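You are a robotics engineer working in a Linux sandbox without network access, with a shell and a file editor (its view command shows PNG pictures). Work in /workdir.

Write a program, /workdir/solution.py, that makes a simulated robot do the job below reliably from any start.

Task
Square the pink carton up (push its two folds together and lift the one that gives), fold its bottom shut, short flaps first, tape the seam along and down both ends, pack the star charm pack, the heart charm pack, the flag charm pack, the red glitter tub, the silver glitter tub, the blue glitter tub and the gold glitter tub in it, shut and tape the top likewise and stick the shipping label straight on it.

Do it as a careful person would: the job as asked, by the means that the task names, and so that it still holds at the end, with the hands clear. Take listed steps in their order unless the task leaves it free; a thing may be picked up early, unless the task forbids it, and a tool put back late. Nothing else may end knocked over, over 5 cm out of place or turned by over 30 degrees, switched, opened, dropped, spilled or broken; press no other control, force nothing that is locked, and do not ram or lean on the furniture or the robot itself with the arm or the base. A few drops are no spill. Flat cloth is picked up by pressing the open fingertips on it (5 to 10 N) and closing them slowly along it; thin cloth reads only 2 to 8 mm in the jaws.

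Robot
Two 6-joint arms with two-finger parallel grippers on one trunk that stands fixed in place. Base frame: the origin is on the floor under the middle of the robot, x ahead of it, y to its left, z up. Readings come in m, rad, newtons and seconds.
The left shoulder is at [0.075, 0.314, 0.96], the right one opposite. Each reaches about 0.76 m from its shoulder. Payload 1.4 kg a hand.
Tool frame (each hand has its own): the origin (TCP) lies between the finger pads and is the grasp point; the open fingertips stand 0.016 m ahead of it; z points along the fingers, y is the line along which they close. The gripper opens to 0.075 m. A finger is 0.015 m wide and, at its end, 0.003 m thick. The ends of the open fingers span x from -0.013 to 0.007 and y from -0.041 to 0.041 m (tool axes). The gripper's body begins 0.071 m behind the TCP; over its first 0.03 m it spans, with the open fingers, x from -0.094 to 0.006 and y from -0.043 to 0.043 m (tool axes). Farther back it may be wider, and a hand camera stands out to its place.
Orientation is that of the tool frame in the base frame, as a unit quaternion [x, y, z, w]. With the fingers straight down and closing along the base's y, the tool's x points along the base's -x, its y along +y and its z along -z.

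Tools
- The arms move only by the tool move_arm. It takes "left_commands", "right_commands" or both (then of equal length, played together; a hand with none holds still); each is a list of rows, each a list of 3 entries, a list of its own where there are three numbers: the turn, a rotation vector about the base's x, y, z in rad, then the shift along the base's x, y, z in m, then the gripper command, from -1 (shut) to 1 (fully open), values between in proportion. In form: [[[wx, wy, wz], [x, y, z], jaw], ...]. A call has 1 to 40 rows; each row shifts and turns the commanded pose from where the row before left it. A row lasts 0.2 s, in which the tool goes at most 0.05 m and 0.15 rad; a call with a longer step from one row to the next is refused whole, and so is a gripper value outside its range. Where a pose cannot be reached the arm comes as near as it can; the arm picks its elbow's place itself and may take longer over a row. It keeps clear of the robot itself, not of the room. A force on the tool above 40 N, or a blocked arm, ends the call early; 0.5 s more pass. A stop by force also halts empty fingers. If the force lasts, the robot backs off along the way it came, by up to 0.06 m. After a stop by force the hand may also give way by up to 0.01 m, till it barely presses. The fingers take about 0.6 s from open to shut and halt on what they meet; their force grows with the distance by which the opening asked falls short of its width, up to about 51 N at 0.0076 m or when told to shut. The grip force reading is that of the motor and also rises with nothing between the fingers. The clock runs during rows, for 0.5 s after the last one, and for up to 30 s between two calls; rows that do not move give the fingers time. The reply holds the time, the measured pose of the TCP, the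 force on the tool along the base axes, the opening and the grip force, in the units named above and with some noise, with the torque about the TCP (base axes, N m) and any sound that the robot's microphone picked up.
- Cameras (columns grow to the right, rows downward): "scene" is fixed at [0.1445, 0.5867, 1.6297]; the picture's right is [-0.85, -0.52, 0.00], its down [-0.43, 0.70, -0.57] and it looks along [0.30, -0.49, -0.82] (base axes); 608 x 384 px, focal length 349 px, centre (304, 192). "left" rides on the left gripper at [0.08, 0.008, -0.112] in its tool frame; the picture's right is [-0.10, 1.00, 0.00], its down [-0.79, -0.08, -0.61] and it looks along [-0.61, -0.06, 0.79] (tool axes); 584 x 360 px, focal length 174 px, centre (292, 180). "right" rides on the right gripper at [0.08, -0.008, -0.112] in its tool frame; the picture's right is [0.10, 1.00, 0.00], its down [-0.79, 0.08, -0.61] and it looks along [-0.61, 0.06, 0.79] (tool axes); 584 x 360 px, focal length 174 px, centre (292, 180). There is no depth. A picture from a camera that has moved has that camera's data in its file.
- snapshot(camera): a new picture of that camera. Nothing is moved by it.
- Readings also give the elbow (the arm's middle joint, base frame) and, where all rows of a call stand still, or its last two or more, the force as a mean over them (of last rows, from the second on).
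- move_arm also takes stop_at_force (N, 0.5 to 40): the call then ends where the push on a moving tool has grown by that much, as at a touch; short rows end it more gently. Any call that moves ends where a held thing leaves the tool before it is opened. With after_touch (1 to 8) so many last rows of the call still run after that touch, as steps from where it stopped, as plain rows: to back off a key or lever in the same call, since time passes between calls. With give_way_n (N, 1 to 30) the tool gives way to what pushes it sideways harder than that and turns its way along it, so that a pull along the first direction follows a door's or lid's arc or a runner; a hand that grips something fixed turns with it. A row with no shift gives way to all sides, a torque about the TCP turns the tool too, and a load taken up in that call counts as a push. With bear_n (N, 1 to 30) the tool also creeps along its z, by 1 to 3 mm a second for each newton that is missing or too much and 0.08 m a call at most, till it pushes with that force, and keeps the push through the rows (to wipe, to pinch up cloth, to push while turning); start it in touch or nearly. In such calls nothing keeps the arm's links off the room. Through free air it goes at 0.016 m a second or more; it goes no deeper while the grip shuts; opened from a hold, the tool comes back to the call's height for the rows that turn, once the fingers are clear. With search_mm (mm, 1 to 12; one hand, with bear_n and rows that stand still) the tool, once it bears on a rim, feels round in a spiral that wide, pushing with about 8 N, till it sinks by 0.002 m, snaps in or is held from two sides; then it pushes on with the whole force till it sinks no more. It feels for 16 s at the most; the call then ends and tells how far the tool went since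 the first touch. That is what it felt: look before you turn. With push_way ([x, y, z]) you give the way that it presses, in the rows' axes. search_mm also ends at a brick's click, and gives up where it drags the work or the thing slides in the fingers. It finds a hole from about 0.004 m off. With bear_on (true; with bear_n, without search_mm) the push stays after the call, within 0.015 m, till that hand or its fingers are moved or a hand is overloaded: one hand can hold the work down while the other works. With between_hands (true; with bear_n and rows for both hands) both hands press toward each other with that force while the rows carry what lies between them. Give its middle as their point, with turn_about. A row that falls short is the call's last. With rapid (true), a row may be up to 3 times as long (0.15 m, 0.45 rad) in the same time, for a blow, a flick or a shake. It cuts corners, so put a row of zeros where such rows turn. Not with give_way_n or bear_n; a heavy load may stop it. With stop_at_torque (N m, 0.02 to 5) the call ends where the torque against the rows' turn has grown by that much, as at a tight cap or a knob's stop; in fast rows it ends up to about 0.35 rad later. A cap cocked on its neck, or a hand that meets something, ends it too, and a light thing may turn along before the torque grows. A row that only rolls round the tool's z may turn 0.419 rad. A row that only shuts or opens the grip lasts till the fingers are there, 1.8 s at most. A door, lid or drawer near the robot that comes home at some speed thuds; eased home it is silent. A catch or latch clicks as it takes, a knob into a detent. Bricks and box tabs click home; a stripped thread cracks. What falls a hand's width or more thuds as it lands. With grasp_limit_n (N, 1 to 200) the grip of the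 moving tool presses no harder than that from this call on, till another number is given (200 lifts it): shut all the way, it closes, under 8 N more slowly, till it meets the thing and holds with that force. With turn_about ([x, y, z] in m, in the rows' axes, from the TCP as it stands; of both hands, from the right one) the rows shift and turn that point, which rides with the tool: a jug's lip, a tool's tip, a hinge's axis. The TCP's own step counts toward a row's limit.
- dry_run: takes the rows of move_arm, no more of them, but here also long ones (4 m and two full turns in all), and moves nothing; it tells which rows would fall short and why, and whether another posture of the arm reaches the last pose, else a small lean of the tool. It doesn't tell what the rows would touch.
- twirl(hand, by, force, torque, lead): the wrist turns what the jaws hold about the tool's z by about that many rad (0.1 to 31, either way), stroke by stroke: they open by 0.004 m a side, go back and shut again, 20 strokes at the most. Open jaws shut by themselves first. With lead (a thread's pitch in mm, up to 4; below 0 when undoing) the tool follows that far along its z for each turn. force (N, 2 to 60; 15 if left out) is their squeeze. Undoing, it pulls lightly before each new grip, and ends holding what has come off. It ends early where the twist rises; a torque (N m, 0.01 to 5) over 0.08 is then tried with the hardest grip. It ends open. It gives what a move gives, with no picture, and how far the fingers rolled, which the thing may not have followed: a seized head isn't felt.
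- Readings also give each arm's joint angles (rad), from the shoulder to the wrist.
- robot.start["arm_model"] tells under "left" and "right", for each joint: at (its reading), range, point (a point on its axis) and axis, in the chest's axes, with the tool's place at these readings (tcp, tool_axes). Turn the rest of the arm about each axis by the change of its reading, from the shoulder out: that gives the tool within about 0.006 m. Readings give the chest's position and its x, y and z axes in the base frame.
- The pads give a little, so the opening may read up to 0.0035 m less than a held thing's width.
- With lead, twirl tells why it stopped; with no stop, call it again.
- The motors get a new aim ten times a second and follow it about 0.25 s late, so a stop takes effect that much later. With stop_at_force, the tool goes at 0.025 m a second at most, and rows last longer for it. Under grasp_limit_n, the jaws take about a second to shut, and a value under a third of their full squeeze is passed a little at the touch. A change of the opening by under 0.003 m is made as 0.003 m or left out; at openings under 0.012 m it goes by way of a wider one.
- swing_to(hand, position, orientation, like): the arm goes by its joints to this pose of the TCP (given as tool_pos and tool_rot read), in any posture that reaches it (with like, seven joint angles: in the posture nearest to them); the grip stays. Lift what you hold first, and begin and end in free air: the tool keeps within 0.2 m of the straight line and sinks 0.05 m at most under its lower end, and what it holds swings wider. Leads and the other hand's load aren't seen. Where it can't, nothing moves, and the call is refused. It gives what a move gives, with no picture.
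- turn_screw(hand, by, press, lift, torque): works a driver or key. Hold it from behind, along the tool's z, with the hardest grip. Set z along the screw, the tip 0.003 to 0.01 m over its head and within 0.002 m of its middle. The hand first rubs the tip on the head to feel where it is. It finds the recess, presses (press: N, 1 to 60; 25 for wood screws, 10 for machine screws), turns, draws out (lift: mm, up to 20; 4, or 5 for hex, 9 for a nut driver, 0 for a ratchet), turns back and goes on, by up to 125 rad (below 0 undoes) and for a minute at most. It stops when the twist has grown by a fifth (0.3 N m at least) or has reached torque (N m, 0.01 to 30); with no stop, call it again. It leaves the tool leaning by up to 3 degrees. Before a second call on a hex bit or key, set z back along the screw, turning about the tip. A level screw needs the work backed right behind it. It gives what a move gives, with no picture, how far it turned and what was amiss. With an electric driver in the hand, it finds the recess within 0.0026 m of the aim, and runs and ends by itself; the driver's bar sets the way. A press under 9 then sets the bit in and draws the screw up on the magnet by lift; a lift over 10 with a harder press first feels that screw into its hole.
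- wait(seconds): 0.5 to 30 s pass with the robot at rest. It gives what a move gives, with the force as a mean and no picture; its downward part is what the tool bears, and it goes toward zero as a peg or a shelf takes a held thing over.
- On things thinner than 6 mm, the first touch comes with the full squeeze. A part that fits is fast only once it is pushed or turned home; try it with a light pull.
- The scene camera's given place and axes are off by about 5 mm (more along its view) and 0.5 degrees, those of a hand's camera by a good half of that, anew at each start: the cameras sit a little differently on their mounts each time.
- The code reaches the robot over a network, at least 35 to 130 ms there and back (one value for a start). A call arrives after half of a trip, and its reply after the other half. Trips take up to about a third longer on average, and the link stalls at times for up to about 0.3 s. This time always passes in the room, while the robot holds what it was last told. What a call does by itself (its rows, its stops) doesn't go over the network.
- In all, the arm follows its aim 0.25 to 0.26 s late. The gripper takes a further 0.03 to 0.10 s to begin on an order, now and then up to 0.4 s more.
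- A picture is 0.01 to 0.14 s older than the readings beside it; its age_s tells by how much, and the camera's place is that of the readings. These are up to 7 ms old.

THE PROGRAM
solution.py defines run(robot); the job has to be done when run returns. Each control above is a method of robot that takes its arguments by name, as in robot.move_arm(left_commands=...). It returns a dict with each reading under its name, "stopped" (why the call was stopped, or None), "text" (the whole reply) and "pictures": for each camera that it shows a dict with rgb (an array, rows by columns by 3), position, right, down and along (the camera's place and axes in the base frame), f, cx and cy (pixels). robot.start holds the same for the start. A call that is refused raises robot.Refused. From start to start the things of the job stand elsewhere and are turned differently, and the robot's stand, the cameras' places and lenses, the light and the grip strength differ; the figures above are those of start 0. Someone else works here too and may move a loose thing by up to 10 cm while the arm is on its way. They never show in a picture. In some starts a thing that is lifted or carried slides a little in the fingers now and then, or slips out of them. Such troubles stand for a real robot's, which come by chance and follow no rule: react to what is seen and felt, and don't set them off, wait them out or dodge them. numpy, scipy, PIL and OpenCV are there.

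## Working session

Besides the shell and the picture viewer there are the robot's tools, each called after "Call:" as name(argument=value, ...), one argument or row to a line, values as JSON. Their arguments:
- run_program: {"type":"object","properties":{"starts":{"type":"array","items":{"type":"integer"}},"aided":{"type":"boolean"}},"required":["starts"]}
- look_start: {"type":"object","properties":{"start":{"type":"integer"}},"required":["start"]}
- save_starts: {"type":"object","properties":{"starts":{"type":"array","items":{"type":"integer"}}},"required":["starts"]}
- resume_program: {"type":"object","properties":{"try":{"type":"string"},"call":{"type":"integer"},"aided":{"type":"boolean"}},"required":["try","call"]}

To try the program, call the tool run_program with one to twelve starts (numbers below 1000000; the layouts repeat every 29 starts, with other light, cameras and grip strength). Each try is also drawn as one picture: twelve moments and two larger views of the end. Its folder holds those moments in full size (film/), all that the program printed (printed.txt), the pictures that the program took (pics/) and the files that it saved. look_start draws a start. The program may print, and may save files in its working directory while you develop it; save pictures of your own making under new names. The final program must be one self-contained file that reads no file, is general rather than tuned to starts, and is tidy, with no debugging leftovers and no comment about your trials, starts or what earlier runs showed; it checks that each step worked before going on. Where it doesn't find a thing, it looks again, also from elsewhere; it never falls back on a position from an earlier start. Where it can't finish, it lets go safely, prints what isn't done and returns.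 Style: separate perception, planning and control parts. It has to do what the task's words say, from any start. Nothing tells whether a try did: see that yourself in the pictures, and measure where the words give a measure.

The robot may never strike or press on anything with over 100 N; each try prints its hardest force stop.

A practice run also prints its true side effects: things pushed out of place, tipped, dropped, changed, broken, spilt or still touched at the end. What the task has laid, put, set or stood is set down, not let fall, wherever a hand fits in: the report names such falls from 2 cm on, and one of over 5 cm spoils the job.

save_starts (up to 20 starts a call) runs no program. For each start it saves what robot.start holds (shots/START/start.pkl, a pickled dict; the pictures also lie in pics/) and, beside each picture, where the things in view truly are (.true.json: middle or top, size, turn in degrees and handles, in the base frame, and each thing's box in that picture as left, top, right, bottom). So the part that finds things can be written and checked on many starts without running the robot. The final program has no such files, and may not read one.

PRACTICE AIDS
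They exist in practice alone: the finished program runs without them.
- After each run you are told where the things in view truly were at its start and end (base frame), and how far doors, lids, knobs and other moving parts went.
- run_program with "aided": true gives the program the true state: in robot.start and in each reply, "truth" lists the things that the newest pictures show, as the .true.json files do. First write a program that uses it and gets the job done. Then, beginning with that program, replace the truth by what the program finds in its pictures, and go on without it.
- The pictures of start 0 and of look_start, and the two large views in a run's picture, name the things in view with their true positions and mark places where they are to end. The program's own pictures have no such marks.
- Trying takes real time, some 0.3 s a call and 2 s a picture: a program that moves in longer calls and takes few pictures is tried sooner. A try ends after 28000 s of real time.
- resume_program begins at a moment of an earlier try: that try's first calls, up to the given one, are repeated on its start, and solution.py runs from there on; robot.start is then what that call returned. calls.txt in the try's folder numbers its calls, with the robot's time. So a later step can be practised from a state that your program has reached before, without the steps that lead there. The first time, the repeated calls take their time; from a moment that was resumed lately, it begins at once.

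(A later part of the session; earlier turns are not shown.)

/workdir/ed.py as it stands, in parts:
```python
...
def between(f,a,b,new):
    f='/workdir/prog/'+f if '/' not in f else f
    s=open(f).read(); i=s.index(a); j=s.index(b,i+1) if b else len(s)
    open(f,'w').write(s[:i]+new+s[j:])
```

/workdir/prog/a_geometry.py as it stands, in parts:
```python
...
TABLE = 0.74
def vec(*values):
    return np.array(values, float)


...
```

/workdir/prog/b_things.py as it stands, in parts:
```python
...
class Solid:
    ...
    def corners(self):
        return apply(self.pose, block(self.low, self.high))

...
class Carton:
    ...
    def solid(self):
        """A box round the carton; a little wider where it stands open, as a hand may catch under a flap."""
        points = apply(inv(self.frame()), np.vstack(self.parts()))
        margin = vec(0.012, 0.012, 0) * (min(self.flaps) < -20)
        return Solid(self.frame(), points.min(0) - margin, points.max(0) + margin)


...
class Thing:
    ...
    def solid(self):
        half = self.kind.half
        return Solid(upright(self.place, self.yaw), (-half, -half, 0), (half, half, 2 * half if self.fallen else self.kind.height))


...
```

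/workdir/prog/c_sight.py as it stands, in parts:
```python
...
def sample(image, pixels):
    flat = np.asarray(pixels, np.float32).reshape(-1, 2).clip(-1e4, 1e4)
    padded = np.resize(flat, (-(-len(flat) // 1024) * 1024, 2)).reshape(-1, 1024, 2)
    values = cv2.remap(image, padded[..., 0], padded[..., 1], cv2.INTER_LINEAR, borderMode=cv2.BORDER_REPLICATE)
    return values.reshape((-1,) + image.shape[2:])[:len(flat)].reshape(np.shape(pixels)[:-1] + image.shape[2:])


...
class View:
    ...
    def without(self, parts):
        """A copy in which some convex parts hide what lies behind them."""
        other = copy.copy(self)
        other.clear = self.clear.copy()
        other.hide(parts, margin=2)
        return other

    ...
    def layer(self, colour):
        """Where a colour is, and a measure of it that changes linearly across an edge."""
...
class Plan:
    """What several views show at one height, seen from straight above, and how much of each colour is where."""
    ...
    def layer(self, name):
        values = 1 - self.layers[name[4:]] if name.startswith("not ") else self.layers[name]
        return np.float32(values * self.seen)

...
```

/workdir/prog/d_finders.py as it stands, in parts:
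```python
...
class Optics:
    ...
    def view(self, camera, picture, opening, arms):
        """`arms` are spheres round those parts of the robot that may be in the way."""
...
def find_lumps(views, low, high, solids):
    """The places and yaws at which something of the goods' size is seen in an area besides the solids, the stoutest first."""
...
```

```bash
cd /workdir; cat prog/m_pack.py prog/z_job.py prog/l_tape.py prog/n_label.py
```

```text
from l_tape import *

# ---------------------------------------------------------------------------------------------------------------------
# Control: packing
# ---------------------------------------------------------------------------------------------------------------------


class Packer(Worker):
    """Packs the goods with the right hand, to which the left one brings those that it can't take where they stand."""

    def __init__(self, rig, eyes, porter):
        super().__init__(rig, eyes)
        self.porter = porter

    def flare(self):
        """Bends both short flaps outward at once, which makes room for the hand."""
        rig, carton = self.rig, self.scene.carton
        starts = dict(zip(HANDS, (carton.angle("near"), carton.angle("far"))))
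        ready = {hand: flaring(carton, hand, starts[hand], 0.014)[0] for hand in HANDS}
        self.go({hand: shifted(T, 0.045 * Z) for hand, T in ready.items()}, SHUT)
        self.eyes.check_unmoved(*HANDS)
        rig.track(ready, speed=0.1)
        for angle in (-8, -25, -42, -54, -60):
            rig.track({hand: flaring(carton, hand, min(angle, starts[hand])) for hand in HANDS}, speed=0.08)
        rig.relax()
        back = {hand: flaring(carton, hand, -25, 0.008)[0] for hand in HANDS}
        rig.move({hand: [flaring(carton, hand, -42, 0.002)[0], T, shifted(T, 0.05 * Z)] for hand, T in back.items()}, speed=0.1)
        carton = self.eyes.carton(carton.folded(near=-27, far=-27), loose=SIDES)
        expect(max(carton.angle("near"), carton.angle("far")) < -17, "a short flap sprang back")

    def grasp(self, thing):
        return stowing_grasp(thing, self.scene.solids("table", thing.kind))

    def bring(self, kind, first):
        """Has a thing set down where the right hand can take it; for the first in turn that place is cleared if need be."""
        def handy(thing):
            return self.grasp(thing)[1]

        scene = self.scene
        if handy(scene.goods[kind]) < 0.3:
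            self.porter.shift(kind, scene.handover(), [scene.carton.solid()], handy)
        if first and handy(scene.goods[kind]) < 0.08:
            self.porter.hand_over(kind, [scene.carton.solid()], handy)
        return handy(scene.goods[kind]) > 0.08

    def pack(self, count):
        """Packs the goods in their order till so many are in; one that can't be got at yet waits for the next."""
        scene = self.scene
        if scene.missing():
            self.eyes.goods(scene.missing())
        while len(scene.packed) < count:
            waiting = [kind for kind in GOODS if kind in scene.goods]
            kind = next((kind for kind in waiting if self.bring(kind, kind == waiting[0])), None)
            self.stow(kind or max(waiting, key=lambda kind: self.grasp(scene.goods[kind])[1]))

    def stow(self, kind):
        rig, scene = self.rig, self.scene
        self.go({"left": REST["left"]})
        self.porter.take("right", kind, self.grasp)
        self.go({"right": Stowage.way(scene.carton, kind)[0]})
        scene.carton = self.eyes.glance("right") or self.eyes.carton(scene.carton, ["left"], lean=2)
        *way, down = Stowage.way(scene.carton, kind)
        for T in way:
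            rig.track({"right": T}, speed=0.12)
        rig.move({"right": down}, speed=0.05, hold=1)
        self.porter.unload()
        scene.packed += (kind,)
        rig.move({"right": jaw_for(rig.opening("right") + 0.01)}, hold=2)
        rig.move({"right": way[::-1]}, speed=0.12)
from n_label import *

# ---------------------------------------------------------------------------------------------------------------------
# The job
# ---------------------------------------------------------------------------------------------------------------------


class Job:
    ATTEMPTS = 3

    def __init__(self, robot):
        optics = Optics(robot.start["pictures"], {hand: read_pose(robot.start, hand) for hand in HANDS})
        self.rig = Rig(robot, optics.biases)
        self.eyes = Eyes(self.rig, optics)
        self.porter, self.gunner, self.folder, self.turner, self.labeller = (
            skill(self.rig, self.eyes) for skill in (Porter, Gunner, Folder, Turner, Labeller))
        self.taper = Taper(self.rig, self.eyes, self.gunner, self.folder, self.turner)
        self.packer = Packer(self.rig, self.eyes, self.porter)
        self.troubles = Trouble, robot.Refused

    def steps(self):
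        return [("find the things", self.eyes.survey),
                ("lay the gun aside", self.gun_aside),
                ("make room", self.make_room),
                ("square the carton up", self.with_room(self.folder.square)),
                ("stand it bottom up", self.with_room(self.folder.stand)),
                ("fold the bottom's short flaps", self.folder.fold_short_flaps),
                ("start the bottom's first long flap", self.with_room(self.folder.start_long_flap)),
                ("fold the bottom's long flaps", self.folder.fold_long_flaps),
                ("tape the bottom", self.taper.tape),
                ("lay the carton on its side", self.with_room(self.turner.lay_down)),
                ("stand it upright", self.with_room(self.folder.stand)),
                ("open its top wide", self.packer.flare),
                *((f"pack {count} of the goods", partial(self.packer.pack, count)) for count in range(1, len(GOODS) + 1)),
                ("fold the top's short flaps", self.folder.fold_short_flaps),
                ("start the top's first long flap", self.folder.start_long_flap),
                ("fold the top's long flaps", self.folder.fold_long_flaps),
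                ("tape the top", self.taper.tape),
                ("put the gun back", self.gunner.put_back),
                ("stick the label on", self.labeller.stick),
                ("smooth the label down", self.labeller.smooth)]

    def keep_out(self):
        scene = self.eyes.scene
        if scene.carton.lean < 80:
            return scene.working_room()
        flat = squaring_place(scene)
        return scene.working_room() + Folds(flat).room() + ([flat.solid()] if apart(flat, scene.carton) else [])

    def with_room(self, step):
        """A step that moves the carton about, done once any goods that have got into its way are cleared off."""
        def cleared():
            self.porter.clear(self.keep_out())
            step()

        return cleared

    def gun_aside(self):
        self.gunner.make_room(self.keep_out())

    def make_room(self):
        self.porter.make_room(self.keep_out())

    def let_go(self):
        """Draws the hands back from their work and puts down what they hold; returns the hands that are free."""
        porter, gunner = self.porter, self.gunner
        porter.back_off(porter.take_stock() + gunner.take_stock() + self.labeller.take_stock())
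        if porter.burden:
            porter.set_down(*porter.burden)
        if gunner.held is not None:
            gunner.put(gunner.berth)
        return [hand for hand in HANDS if hand not in self.labeller.take_stock()]

    def recover(self):
        """After a step has gone wrong, frees the hands and sees how things stand."""
        hands = self.let_go()
        if self.eyes.scene is not None:
            self.eyes.carton_anew(hands)
            if self.eyes.scene.gun is None:
                self.eyes.gun()

    def persist(self, step):
        for attempt in range(1, self.ATTEMPTS + 1):
            try:
                if attempt > 1:
                    self.recover()
                return step()
            except self.troubles as trouble:
                if attempt == self.ATTEMPTS:
                    raise
                print(f"Trying again: {trouble}.")

    def withdraw(self, unfinished):
        for _ in range(self.ATTEMPTS):
            try:
                if unfinished:
                    self.let_go()
                return self.rig.travel(REST, UNSURVEYED if self.eyes.scene is None else self.eyes.scene.solids())
            except self.troubles as trouble:
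                print(f"While withdrawing: {trouble}.")

    def run(self):
        steps = self.steps()
        while steps:
            try:
                self.persist(steps[0][1])
            except self.troubles as trouble:
                print(f"Giving up: {trouble}. Not done: {'; '.join(words for words, _ in steps)}.")
                break
            steps.pop(0)
        self.withdraw(unfinished=bool(steps))


def run(robot):
    Job(robot).run()
from k_turn import *

# ---------------------------------------------------------------------------------------------------------------------
# Control: taping
# ---------------------------------------------------------------------------------------------------------------------


class Taper(Worker):
    """Tapes the seam of the end that is up: the right hand rolls the gun, the left one holds the carton.

    The tape is heard to rip as it unrolls, and to snap where a strip ends. `whole` is set once one is laid in a piece.
    """

    FORCE, FIRM, EASED = 5.5, 7.5, 4.8

    def __init__(self, rig, eyes, gunner, folder, turner):
        super().__init__(rig, eyes)
        self.gunner, self.folder, self.turner = gunner, folder, turner
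        self.seam, self.stops, self.whole = None, 0, False

    def tool(self, station, out=0.0):
        return self.seam.gun(station, out) @ self.gunner.held

    def gun(self):
        return self.rig.pose("right") @ inv(self.gunner.held)

    def go_on(self, motion):
        """Repeats a motion that is stopped, a few times in all, as the tape ties the gun to the carton till it is cut."""
        while True:
            try:
                return motion()
            except Trouble:
                self.stops += 1
                if self.stops > 3 or not self.gunner.holds():
                    raise

    def glide(self, station, out):
        self.go_on(lambda: self.rig.track({"right": self.tool(station, out)}, speed=0.05))

    def press(self, station, force):
        self.go_on(lambda: self.rig.move({"right": (self.tool(station), -force * self.seam.normal(station))}, speed=0.05))

    def roll(self, stations, force=FORCE, gain=0.0):
        """Leads the roller through stations with an even force. It can be steered only where it rolls along the top."""
        for station in stations:
            self.press(station, force)
            self.seam.feel(station, self.gun())
            self.rig.hands["right"].aim = self.tool(station)
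            self.rig.correct("right", gain=gain)

    def prepare(self):
        """Takes the gun to the far end of the carton, and shuts the flaps."""
        scene, gunner = self.scene, self.gunner
        if not Seam(scene.carton).within_reach():
            self.turner.swivel(SLANT - 2)
        self.go({"left": vantage("left", scene.carton, scene.solids())})
        gunner.take_for_taping(scene.working_room())
        self.go({"right": Seam(scene.carton).gun(Seam.READY) @ gunner.held})
        gunner.gauge()
        self.eyes.carton(scene.carton, ["left"], lean=2)
        self.folder.hold_shut()
        self.seam, self.stops = Seam(scene.carton), 0

    def start(self):
        """Presses the tape's end on the far wall and rolls up it, harder each time till the tape has taken."""
        rig = self.rig
        rig.track({"right": [self.tool(Seam.READY), self.tool(Seam.START, 0.015)]}, speed=0.1)
        rig.move({"left": -14 * Z})
        for force in (self.FORCE, 7, 8.5):
            self.glide(Seam.START, 0.006)
            self.roll([Seam.START] * 2, force)
            self.roll(Seam.RISE[:1], force)
            rig.heard = ""
            self.roll(Seam.RISE[1:], force)
            if "rip" in rig.heard and "snap" not in rig.heard:
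                return
            self.glide(Seam.RISE[-1], 0.012)
        raise Trouble("the tape doesn't take")

    def steady(self):
        """Takes the left fingers off the flaps, which the tape now holds, and bears down beside the tape's way."""
        rig, carton = self.rig, self.scene.carton
        rig.relax("left")
        first, *rest = crossing(carton)
        rig.move({"left": [first, SHUT, *rest]}, speed=0.12)
        rig.correct("left")
        rig.move({"left": [steadying(carton, 0.002), (steadying(carton), -18 * Z)]}, speed=0.05)
        rig.correct("left", gain=0.5)

    def round_edge(self):
        """Draws the roller clear of the near edge, off which the soft wrist would snap, and presses it on just below."""
        def below(margin):
            return self.seam.miss(Seam.UNDER, self.gun())[2] < margin

        self.press(Seam.BRINK, 0.25 * self.FORCE)
        for out in (0.01, 0.016, 0.022):
            self.glide(Seam.BEYOND, out)
            self.glide(Seam.UNDER, out)
            if below(0.007):
                self.glide(Seam.UNDER, 0.004)
                self.roll([Seam.UNDER], self.EASED)
                if below(0.009):
                    return
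            self.rig.relax("right")
        raise Trouble("the roller doesn't get round the edge")

    def lay_strip(self):
        self.prepare()
        rig = self.rig
        self.start()
        self.roll(Seam.CREST, (self.FORCE + self.FIRM) / 2)
        self.roll(Seam.ONSET, self.FIRM, gain=0.5)
        self.go_on(self.steady)
        self.roll(Seam.RUN[:-1], self.FIRM, gain=0.5)
        self.roll(Seam.RUN[-1:], gain=0.5)
        self.round_edge()
        self.roll(Seam.FALL[:1], self.EASED)
        torn, rig.heard = "snap" in rig.heard, ""
        for last in Seam.FALL[1:] + Seam.CUT:
            self.roll([last], self.EASED)
            if "snap" in rig.heard:
                break
        rig.relax()
        rig.move({"right": self.tool(last, 0.02)}, speed=0.06)
        above = shifted(self.tool(last, 0.03), 0.09 * Z)
        rig.move({"left": steadying(self.scene.carton, 0.05), "right": [above, shifted(above, vec(0, -0.13, 0.02))]}, speed=0.15)
        expect("snap" in rig.heard, "the tape was not cut")
        expect(not torn, "the tape tore on the way")
        self.whole = True

    def tape(self):
        if not self.whole:
            self.lay_strip()
            self.gunner.put(self.gunner.berth)
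        carton = self.eyes.carton(self.scene.carton, lean=2)
        self.whole = False
        expect(min(tape_cover(self.eyes.latest, carton)) > 0.7, "the tape doesn't lie along the seam and down the wall")
from m_pack import *

# ---------------------------------------------------------------------------------------------------------------------
# Control: the label
# ---------------------------------------------------------------------------------------------------------------------


class Labeller(Worker):
    """Peels the label off its feeder with the left hand and sticks it on the top, along the seam.

    `sticker` is set while the label is in the fingers.
    """

    sticker, laid = None, False

    def take_stock(self):
        """The hands that hold the label."""
        return [] if self.sticker is None else ["left"]

    def peel(self):
        rig = self.rig
        self.go({"right": vantage("right", self.scene.carton, self.scene.solids())})
        self.eyes.label()
        sticker = Sticker(self.scene)
        expect(sticker.merit > BRUSHING, "the label can't be reached")
        T = sticker.feeder @ sticker.pinch(sticker.dip)
        self.go({"left": backed(T, 0.04)}, jaw_for(0.03))
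        rig.track({"left": backed(T, 0.018)}, speed=0.08)
        rig.track({"left": T}, speed=0.04)
        rig.move({"left": T})
        rig.move({"left": SHUT}, hold=3)
        rig.move({"left": sticker.peeling()}, speed=0.04)
        expect(not self.eyes.label_on_feeder(), "the label has stayed on its feeder")
        self.sticker = sticker

    def stick(self):
        if self.laid:
            return
        if self.sticker is None:
            self.peel()
        rig, scene, sticker = self.rig, self.scene, self.sticker
        rig.hands["left"].carry([(0, 0, 0.055, 0.045)])
        self.go({"left": sticker.laying(scene.carton)[0]})
        rig.hands["left"].carry()
        carton = self.eyes.carton(scene.carton, ["right"], lean=2)
        self.go({"right": Sticker.pinning(carton, 0.09)}, SHUT)
        for T in sticker.laying(carton):
            rig.track({"left": T}, speed=0.05)
        rig.track({"right": Sticker.pinning(carton, 0.015)}, speed=0.1)
        rig.move({"right": [Sticker.pinning(carton), -7 * Z]}, speed=0.04, hold=1)
        self.sticker, self.laid = None, True
        rig.move({"left": (shifted(T, 0.004 * Z), jaw_for(0.014))}, hold=2)
        rig.move({"left": backed(shifted(T, 0.004 * Z), 0.035)}, speed=0.03)
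        rig.relax()
        rig.move({"left": shifted(backed(T, 0.05), 0.05 * Z), "right": Sticker.pinning(carton, 0.06)}, speed=0.1)

    def smooth(self):
        """Strokes the label down, first near its middle and then near its sides."""
        rig, carton = self.rig, self.scene.carton
        self.go({"left": Sticker.stroking(carton, 0.03, 0.04), "right": Sticker.anchoring(carton, 0.04)}, SHUT)
        rig.track({"right": Sticker.anchoring(carton, 0.01)}, speed=0.1)
        rig.move({"right": [Sticker.anchoring(carton), -16 * Z]}, speed=0.04)
        rig.correct("right", gain=0.5)
        for opening in (0.014, 0.042):
            rig.track({"left": (Sticker.stroking(carton, 0.04, 0.015), jaw_for(opening))}, speed=0.12)
            rig.move({"left": [(Sticker.stroking(carton, along), -4.5 * Z) for along in (0.04, -0.046)] +
                              [Sticker.stroking(carton, -0.046, 0.025)]}, speed=0.05)
        rig.relax()
        rig.move({"left": Sticker.stroking(carton, -0.046, 0.05), "right": Sticker.anchoring(carton, 0.05)}, speed=0.1)
        carton = self.eyes.carton(carton, lean=2)
        label = self.eyes.label_on(carton)
        expect(label is not None and abs(wrap(label.yaw - carton.yaw, 180)) < 8, "the label is not seen to lie straight on the carton")
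```

```bash
cd /workdir; python3 t2.py
```

```text
12 ['scene', 'left', 'left', 'left'] front 0.28600000000000014 side 0.38600000000000123
   flag charm pack False [([0.391, 0.069], 90), ([0.405, 0.113], 76)]
   red glitter tub [0.538 0.133] [([0.537, 0.135], 90), ([0.388, 0.066], 56), ([0.405, 0.113], 76)]
   silver glitter tub [0.437 0.199] [([0.441, 0.203], 90), ([0.387, 0.067], 45), ([0.405, 0.113], 76)]
   blue glitter tub [0.309 0.06 ] [([0.313, 0.062], 90), ([0.391, 0.068], 90), ([0.405, 0.113], 76)]
   gold glitter tub [0.507 0.209] [([0.509, 0.211], 38), ([0.388, 0.066], 56), ([0.405, 0.113], 76)]
1 ['scene', 'left', 'left', 'left'] front 0.3340000000000002 side 0.3420000000000012
   star charm pack [0.49 0.08] [([0.489, 0.085], 49), ([0.346, 0.33], 90)]
   heart charm pack [0.514 0.171] [([0.513, 0.174], 45), ([0.345, 0.33], 0)]
   flag charm pack [0.405 0.273] [([0.403, 0.271], 56), ([0.368, 0.324], 90)]
   red glitter tub [0.421 0.183] [([0.424, 0.185], 45), ([0.346, 0.33], 90)]
   silver glitter tub [0.6   0.297] [([0.345, 0.33], 0)]
   blue glitter tub [0.617 0.156] [([0.618, 0.159], 90), ([0.346, 0.33], 90)]
   gold glitter tub [0.57  0.217] [([0.574, 0.215], 36), ([0.345, 0.33], 0)]
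3 ['scene', 'left', 'left', 'left'] front 0.23800000000000007 side 0.4380000000000013
   star charm pack [0.384 0.155] [([0.383, 0.157], 63), ([0.607, 0.04], 90)]
   heart charm pack [0.472 0.166] [([0.472, 0.167], 21), ([0.607, 0.04], 90)]
   flag charm pack [0.456 0.022] [([0.458, 0.026], 84), ([0.607, 0.04], 90)]
   red glitter tub [0.284 0.11 ] [([0.289, 0.111], 90), ([0.607, 0.04], 90)]
   silver glitter tub [0.392 0.069] [([0.393, 0.071], 45), ([0.607, 0.04], 90)]
   blue glitter tub [0.372 0.257] [([0.374, 0.258], 55), ([0.607, 0.04], 90)]
   gold glitter tub [0.304 0.173] [([0.307, 0.176], 90), ([0.607, 0.04], 90)]
6 ['scene', 'left', 'left', 'left'] front 0.23400000000000007 side 0.38600000000000123
   star charm pack [0.343 0.044] [([0.343, 0.048], 51), ([0.279, 0.084], 0)]
   heart charm pack [0.493 0.304] [([0.498, 0.3], 78), ([0.279, 0.085], 90)]
   flag charm pack [0.355 0.203] [([0.354, 0.203], 18), ([0.279, 0.085], 90)]
   red glitter tub [0.474 0.216] [([0.477, 0.219], 45), ([0.279, 0.085], 90)]
   silver glitter tub [0.468 0.048] [([0.279, 0.085], 90), ([0.47, 0.053], 77)]
   blue glitter tub False [([0.279, 0.085], 90)]
   gold glitter tub [0.547 0.168] [([0.551, 0.17], 45), ([0.279, 0.085], 90)]
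```

View /workdir/v/a.png

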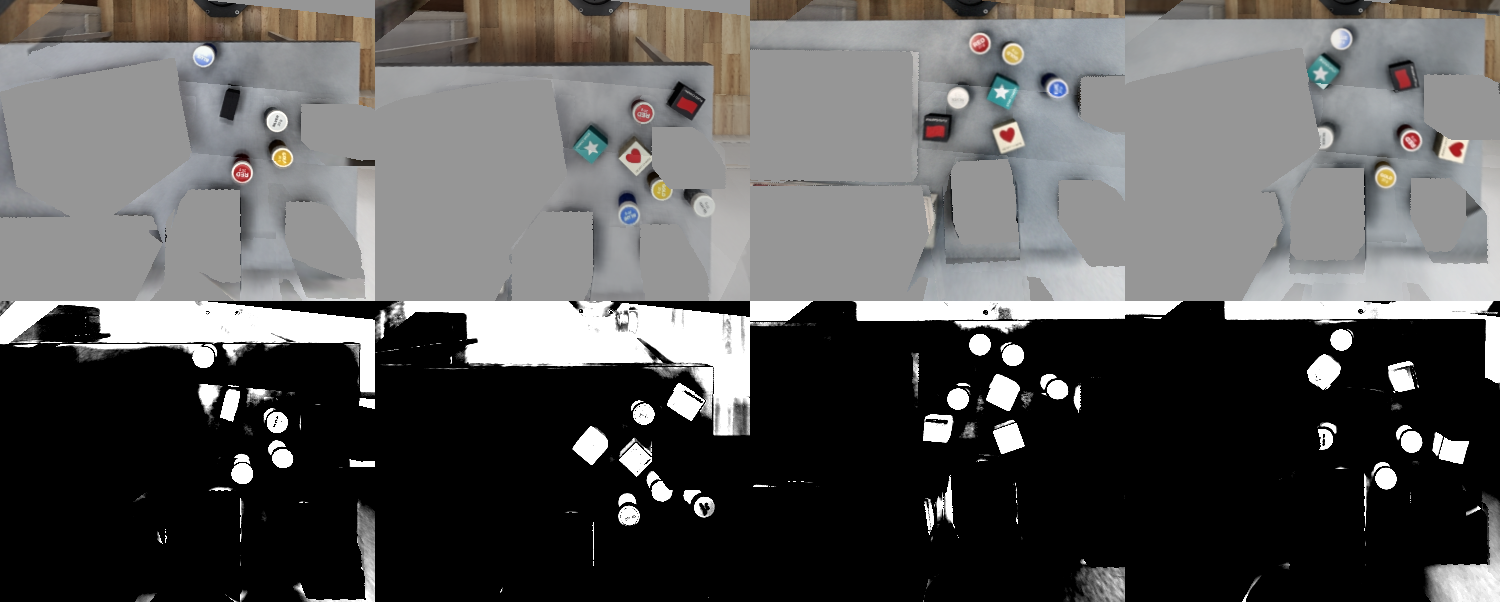

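```bash
cd /workdir; python3 - <<'E'
from ed import *
between('d_finders.py','def find_lumps','def search_carton','''def find_lumps(views, low, high, solids):
    """The places and yaws at which something of the goods' size is seen in an area besides the solids, the sharpest first."""
    plan = Plan([view.without([solid.corners() for solid in solids]) for view in views], low, high, TABLE + 0.022, 0.002)
    odd = cv2.morphologyEx(np.uint8(plan.layer("odd").T > 0.5), cv2.MORPH_CLOSE, np.ones((4, 4)))
    odd = cv2.morphologyEx(odd, cv2.MORPH_OPEN, cv2.getStructuringElement(cv2.MORPH_ELLIPSE, (11, 11)))
    edges, lumps = cv2.dilate(plan.layer("edge").T, np.ones((3, 3))), []
    for rim in cv2.findContours(odd, cv2.RETR_EXTERNAL, cv2.CHAIN_APPROX_NONE)[0]:
        middle, size, yaw = cv2.minAreaRect(rim)
        sharpness = sample(edges, rim).mean()
        if plan.step * min(size) < 0.07 and plan.step * max(size) < 0.11 and sharpness > 0.25:
            lumps.append((sharpness, low + plan.step * vec(*middle), yaw))
    return [lump[1:] for lump in sorted(lumps, key=lambda lump: -lump[0])]


''')
E
sed -i 's/return \[lump\[1:\] for lump/print([round(l[0],2) for l in lumps]); return [lump[1:] for lump/' prog/d_finders.py; python3 t2.py; sed -i 's/print(\[round(l\[0\],2) for l in lumps\]); //' prog/d_finders.py; sed -n 95,221p prog/b_things.py
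```

```text
12 ['scene', 'left', 'left', 'left'] front 0.28600000000000014 side 0.38600000000000123
[np.float32(1.0)]
   flag charm pack False [([0.405, 0.113], 76)]
[np.float32(1.0), np.float32(1.0)]
   red glitter tub [0.538 0.133] [([0.537, 0.135], 90), ([0.405, 0.113], 76)]
[np.float32(1.0), np.float32(1.0)]
   silver glitter tub [0.437 0.199] [([0.441, 0.203], 90), ([0.405, 0.113], 76)]
[np.float32(1.0), np.float32(1.0)]
   blue glitter tub [0.309 0.06 ] [([0.405, 0.113], 76), ([0.313, 0.062], 90)]
[np.float32(1.0), np.float32(1.0)]
   gold glitter tub [0.507 0.209] [([0.509, 0.211], 38), ([0.405, 0.113], 76)]
1 ['scene', 'left', 'left', 'left'] front 0.3340000000000002 side 0.3420000000000012
[np.float32(0.44), np.float32(0.87)]
   star charm pack [0.49 0.08] [([0.489, 0.085], 49), ([0.346, 0.33], 90)]
[np.float32(0.43), np.float32(0.99)]
   heart charm pack [0.514 0.171] [([0.513, 0.174], 45), ([0.345, 0.33], 0)]
[np.float32(1.0)]
   flag charm pack [0.405 0.273] [([0.403, 0.271], 56)]
[np.float32(0.44), np.float32(0.99)]
   red glitter tub [0.421 0.183] [([0.424, 0.185], 45), ([0.346, 0.33], 90)]
[np.float32(0.43)]
   silver glitter tub [0.6   0.297] [([0.345, 0.33], 0)]
[np.float32(0.44), np.float32(0.95)]
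   blue glitter tub [0.617 0.156] [([0.618, 0.159], 90), ([0.346, 0.33], 90)]
[np.float32(0.43), np.float32(0.96)]
   gold glitter tub [0.57  0.217] [([0.574, 0.215], 36), ([0.345, 0.33], 0)]
3 ['scene', 'left', 'left', 'left'] front 0.23800000000000007 side 0.4380000000000013
[np.float32(0.86), np.float32(0.79)]
   star charm pack [0.384 0.155] [([0.383, 0.157], 63), ([0.607, 0.04], 90)]
[np.float32(1.0), np.float32(0.79)]
   heart charm pack [0.472 0.166] [([0.472, 0.167], 21), ([0.607, 0.04], 90)]
[np.float32(0.79), np.float32(1.0)]
   flag charm pack [0.456 0.022] [([0.458, 0.026], 84), ([0.607, 0.04], 90)]
[np.float32(1.0), np.float32(0.79)]
   red glitter tub [0.284 0.11 ] [([0.289, 0.111], 90), ([0.607, 0.04], 90)]
[np.float32(0.99), np.float32(0.79)]
   silver glitter tub [0.392 0.069] [([0.393, 0.071], 45), ([0.607, 0.04], 90)]
[np.float32(0.95), np.float32(0.79)]
   blue glitter tub [0.372 0.257] [([0.374, 0.258], 55), ([0.607, 0.04], 90)]
[np.float32(1.0), np.float32(0.79)]
   gold glitter tub [0.304 0.173] [([0.307, 0.176], 90), ([0.607, 0.04], 90)]
6 ['scene', 'left', 'left', 'left'] front 0.23400000000000007 side 0.38600000000000123
[np.float32(1.0), np.float32(0.87)]
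   star charm pack [0.343 0.044] [([0.279, 0.084], 0), ([0.343, 0.048], 51)]
[np.float32(0.96), np.float32(0.99)]
   heart charm pack [0.493 0.304] [([0.279, 0.085], 90), ([0.498, 0.3], 78)]
[np.float32(1.0), np.float32(0.99)]
   flag charm pack [0.355 0.203] [([0.354, 0.203], 18), ([0.279, 0.085], 90)]
[np.float32(1.0), np.float32(0.99)]
   red glitter tub [0.474 0.216] [([0.477, 0.219], 45), ([0.279, 0.085], 90)]
[np.float32(0.99), np.float32(0.93)]
   silver glitter tub [0.468 0.048] [([0.279, 0.085], 90), ([0.47, 0.053], 77)]
[np.float32(0.99)]
   blue glitter tub False [([0.279, 0.085], 90)]
[np.float32(0.99), np.float32(0.99)]
   gold glitter tub [0.547 0.168] [([0.551, 0.17], 45), ([0.279, 0.085], 90)]
        return lower @ frame(self.across() * SHORT / 2 + Z * WALL / 2)

    def hinge(self, side):
        """The frame of a wall's upper hinge in the carton's own: y out of the wall, z along the open flap."""
        sign = 1 if side in ("left", "far") else -1
        if side in ("left", "right"):
            return frame(sign * (self.across() * SHORT / 2 + BOARD / 2 * Y), axes(Z, y=sign * Y))
        normal = sign * np.cross(self.across(), Z)
        return frame(sign * LONG / 2 * X + BOARD / 2 * normal - 0.004 * Z, axes(Z, y=normal))

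    def flap(self, side, angle=None):
        """The frame of a flap folded inward by an angle: y out of its outer face, z from its hinge to its edge."""
        return self.frame() @ self.hinge(side) @ frame(R=rot(X, self.angle(side) if angle is None else angle))

    def parts(self):
        """The corners of the walls, of the flaps at the working end and of those at the other, four of each."""
        walls, upper, lower, whole = [], [], [], self.frame()
        for side, angle in zip(SIDES, self.flaps):
            hinge = whole @ self.hinge(side)
            half, height = (LONG / 2, WALL) if side in ("left", "right") else (SHORT / 2, WALL - 0.008)
            flap = block((SLOT - half, -BOARD / 2, 0), (half - SLOT, BOARD / 2, FLAP))
            walls.append(apply(hinge, block((-half, -BOARD / 2, -height), (half, BOARD / 2, 0))))
            upper.append(apply(hinge @ frame(R=rot(X, angle)), flap))
            lower.append(apply(hinge @ frame(-height * Z, rot(X, 90 if self.floored else 180)), flap))
        return walls + upper + lower

    def upper_face(self):
        """The faces that are up while the carton lies flat."""
        return [part[[2, 3, 6, 7]] for part in self.parts()[::2]]

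    def solid(self):
        """A box round the carton; a little wider where it stands open, as a hand may catch under a flap."""
        points = apply(inv(self.frame()), np.vstack(self.parts()))
        margin = vec(0.012, 0.012, 0) * (min(self.flaps) < -20)
        return Solid(self.frame(), points.min(0) - margin, points.max(0) + margin)


def disc(u, v):
    return np.hypot(u, v)


def square(u, v):
    return np.maximum(abs(u), abs(v))


def oblong(u, v):
    return np.maximum(abs(u) - 0.015, abs(v))


@dataclass(frozen=True)
class Kind:
    """A thing that is known by its top: its height, half its width, and rings (from, to, colour) round its middle."""

    name: str
    height: float
    half: float
    shape: object
    zones: tuple
    symmetry: float = 0.0


def pack(name, ground, emblem):
    zones = (-1, 0.008, emblem), (0.018, 0.0235, ground), (0.0235, 0.0265, "edge"), (0.027, 0.032, "not " + ground)
    return Kind(name + " charm pack", 0.026, 0.025, square, zones, 90.0)


def tub(name, lid):
    zones = (0.009, 0.015, lid), (0.017, 0.02, "pale"), (0.019, 0.022, "edge"), (0.023, 0.028, "not pale")
    return Kind(name + " glitter tub", 0.036, 0.02, disc, zones + ((0.021, 0.026, "not " + lid),))


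GOODS = (pack("star", "teal", "pale"), pack("heart", "cream", "red"), pack("flag", "charcoal", "red"),
         tub("red", "red"), tub("silver", "white"), tub("blue", "blue"), tub("gold", "yellow"))
LABEL = Kind("shipping label", 0.075, 0.045, oblong,
             ((-1, 0.022, "pale"), (0.025, 0.029, "white"), (0.0285, 0.0315, "edge"), (0.032, 0.038, "not pale")), 180.0)
ROLL = Kind("tape roll", 0.053, 0.051, disc, ((0.01, 0.027, "blue"), (0.036, 0.048, "orange"), (0.049, 0.053, "edge")))


@dataclass(frozen=True)
class Thing:
    """A thing on the table. Of one that has fallen over it is not known which of its sides the fingers will meet."""

    kind: Kind
    place: np.ndarray
    yaw: float = 0.0
    fallen: bool = False

    def widths(self):
        return (0.05, 0.04, 0.036, 0.026) if self.fallen else (2 * self.kind.half,)

    def yaws(self):
        """The ways from which it is taken by two opposite sides."""
        return wrap(self.yaw + np.arange(0, 360, 90 if self.fallen else self.kind.symmetry or 15))

    def solid(self):
        half = self.kind.half
        return Solid(upright(self.place, self.yaw), (-half, -half, 0), (half, half, 2 * half if self.fallen else self.kind.height))


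def feeder(label):
    """The box that holds the label out toward the robot, and the label's free end."""
    T = upright(label.place, wrap(label.yaw, 180))
    return [Solid(T, (-0.022, -0.053, 0), (0.1, 0.053, LABEL.height)), Solid(T, (-0.046, -0.031, 0.068), (0, 0.031, 0.08))]


class Gun:
    """The tape gun in its own frame: x from the handle toward the roller, z along the roll's axis, up as it lies."""

    HEIGHT, WEIGHT, WIDTH = TABLE + 0.029, 3.6, 0.023
    HUB, ROLLER, BALANCE, GRIP = vec(0.038, 0.011, 0), vec(0.1435, -0.0525, 0), vec(0.03, 0, 0), vec(-0.055, -0.017, -0.006)
    BALLS = np.array([(0.036, 0.0115, 0, 0.058), (0.135, -0.045, 0, 0.034), (0.09, -0.02, 0, 0.04),
                      *[(x, -0.017, 0, 0.02) for x in (-0.05, -0.08, -0.11, -0.14)]])
    ROLL, CORE = drum(HUB, 0.054, -0.027, 0.023), drum(HUB, 0.0365, 0.0225, 0.0228)
    HANDLE = np.vstack([block((-0.152, -0.017 - y, -z), (-0.024, -0.017 + y, z)) for y, z in ((0.011, 0.01), (0.005, 0.016))])

    @classmethod
    def parts(cls, G):
        return {"orange": [apply(G, cls.ROLL)], "blue": [apply(G, cls.CORE), apply(G, cls.HANDLE)]}

    @classmethod
    def spheres(cls, G):
        return np.column_stack([apply(G, cls.BALLS[:, :3]), cls.BALLS[:, 3]])

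    @staticmethod
    def solids(G):
        return [Solid(G, (-0.016, -0.04, -0.029), (0.088, 0.063, 0.029)), Solid(G, (0.08, -0.063, -0.029), (0.154, 0, 0.029)),
                Solid(G, (-0.153, -0.029, -0.029), (0.0, -0.005, 0.017))]
```

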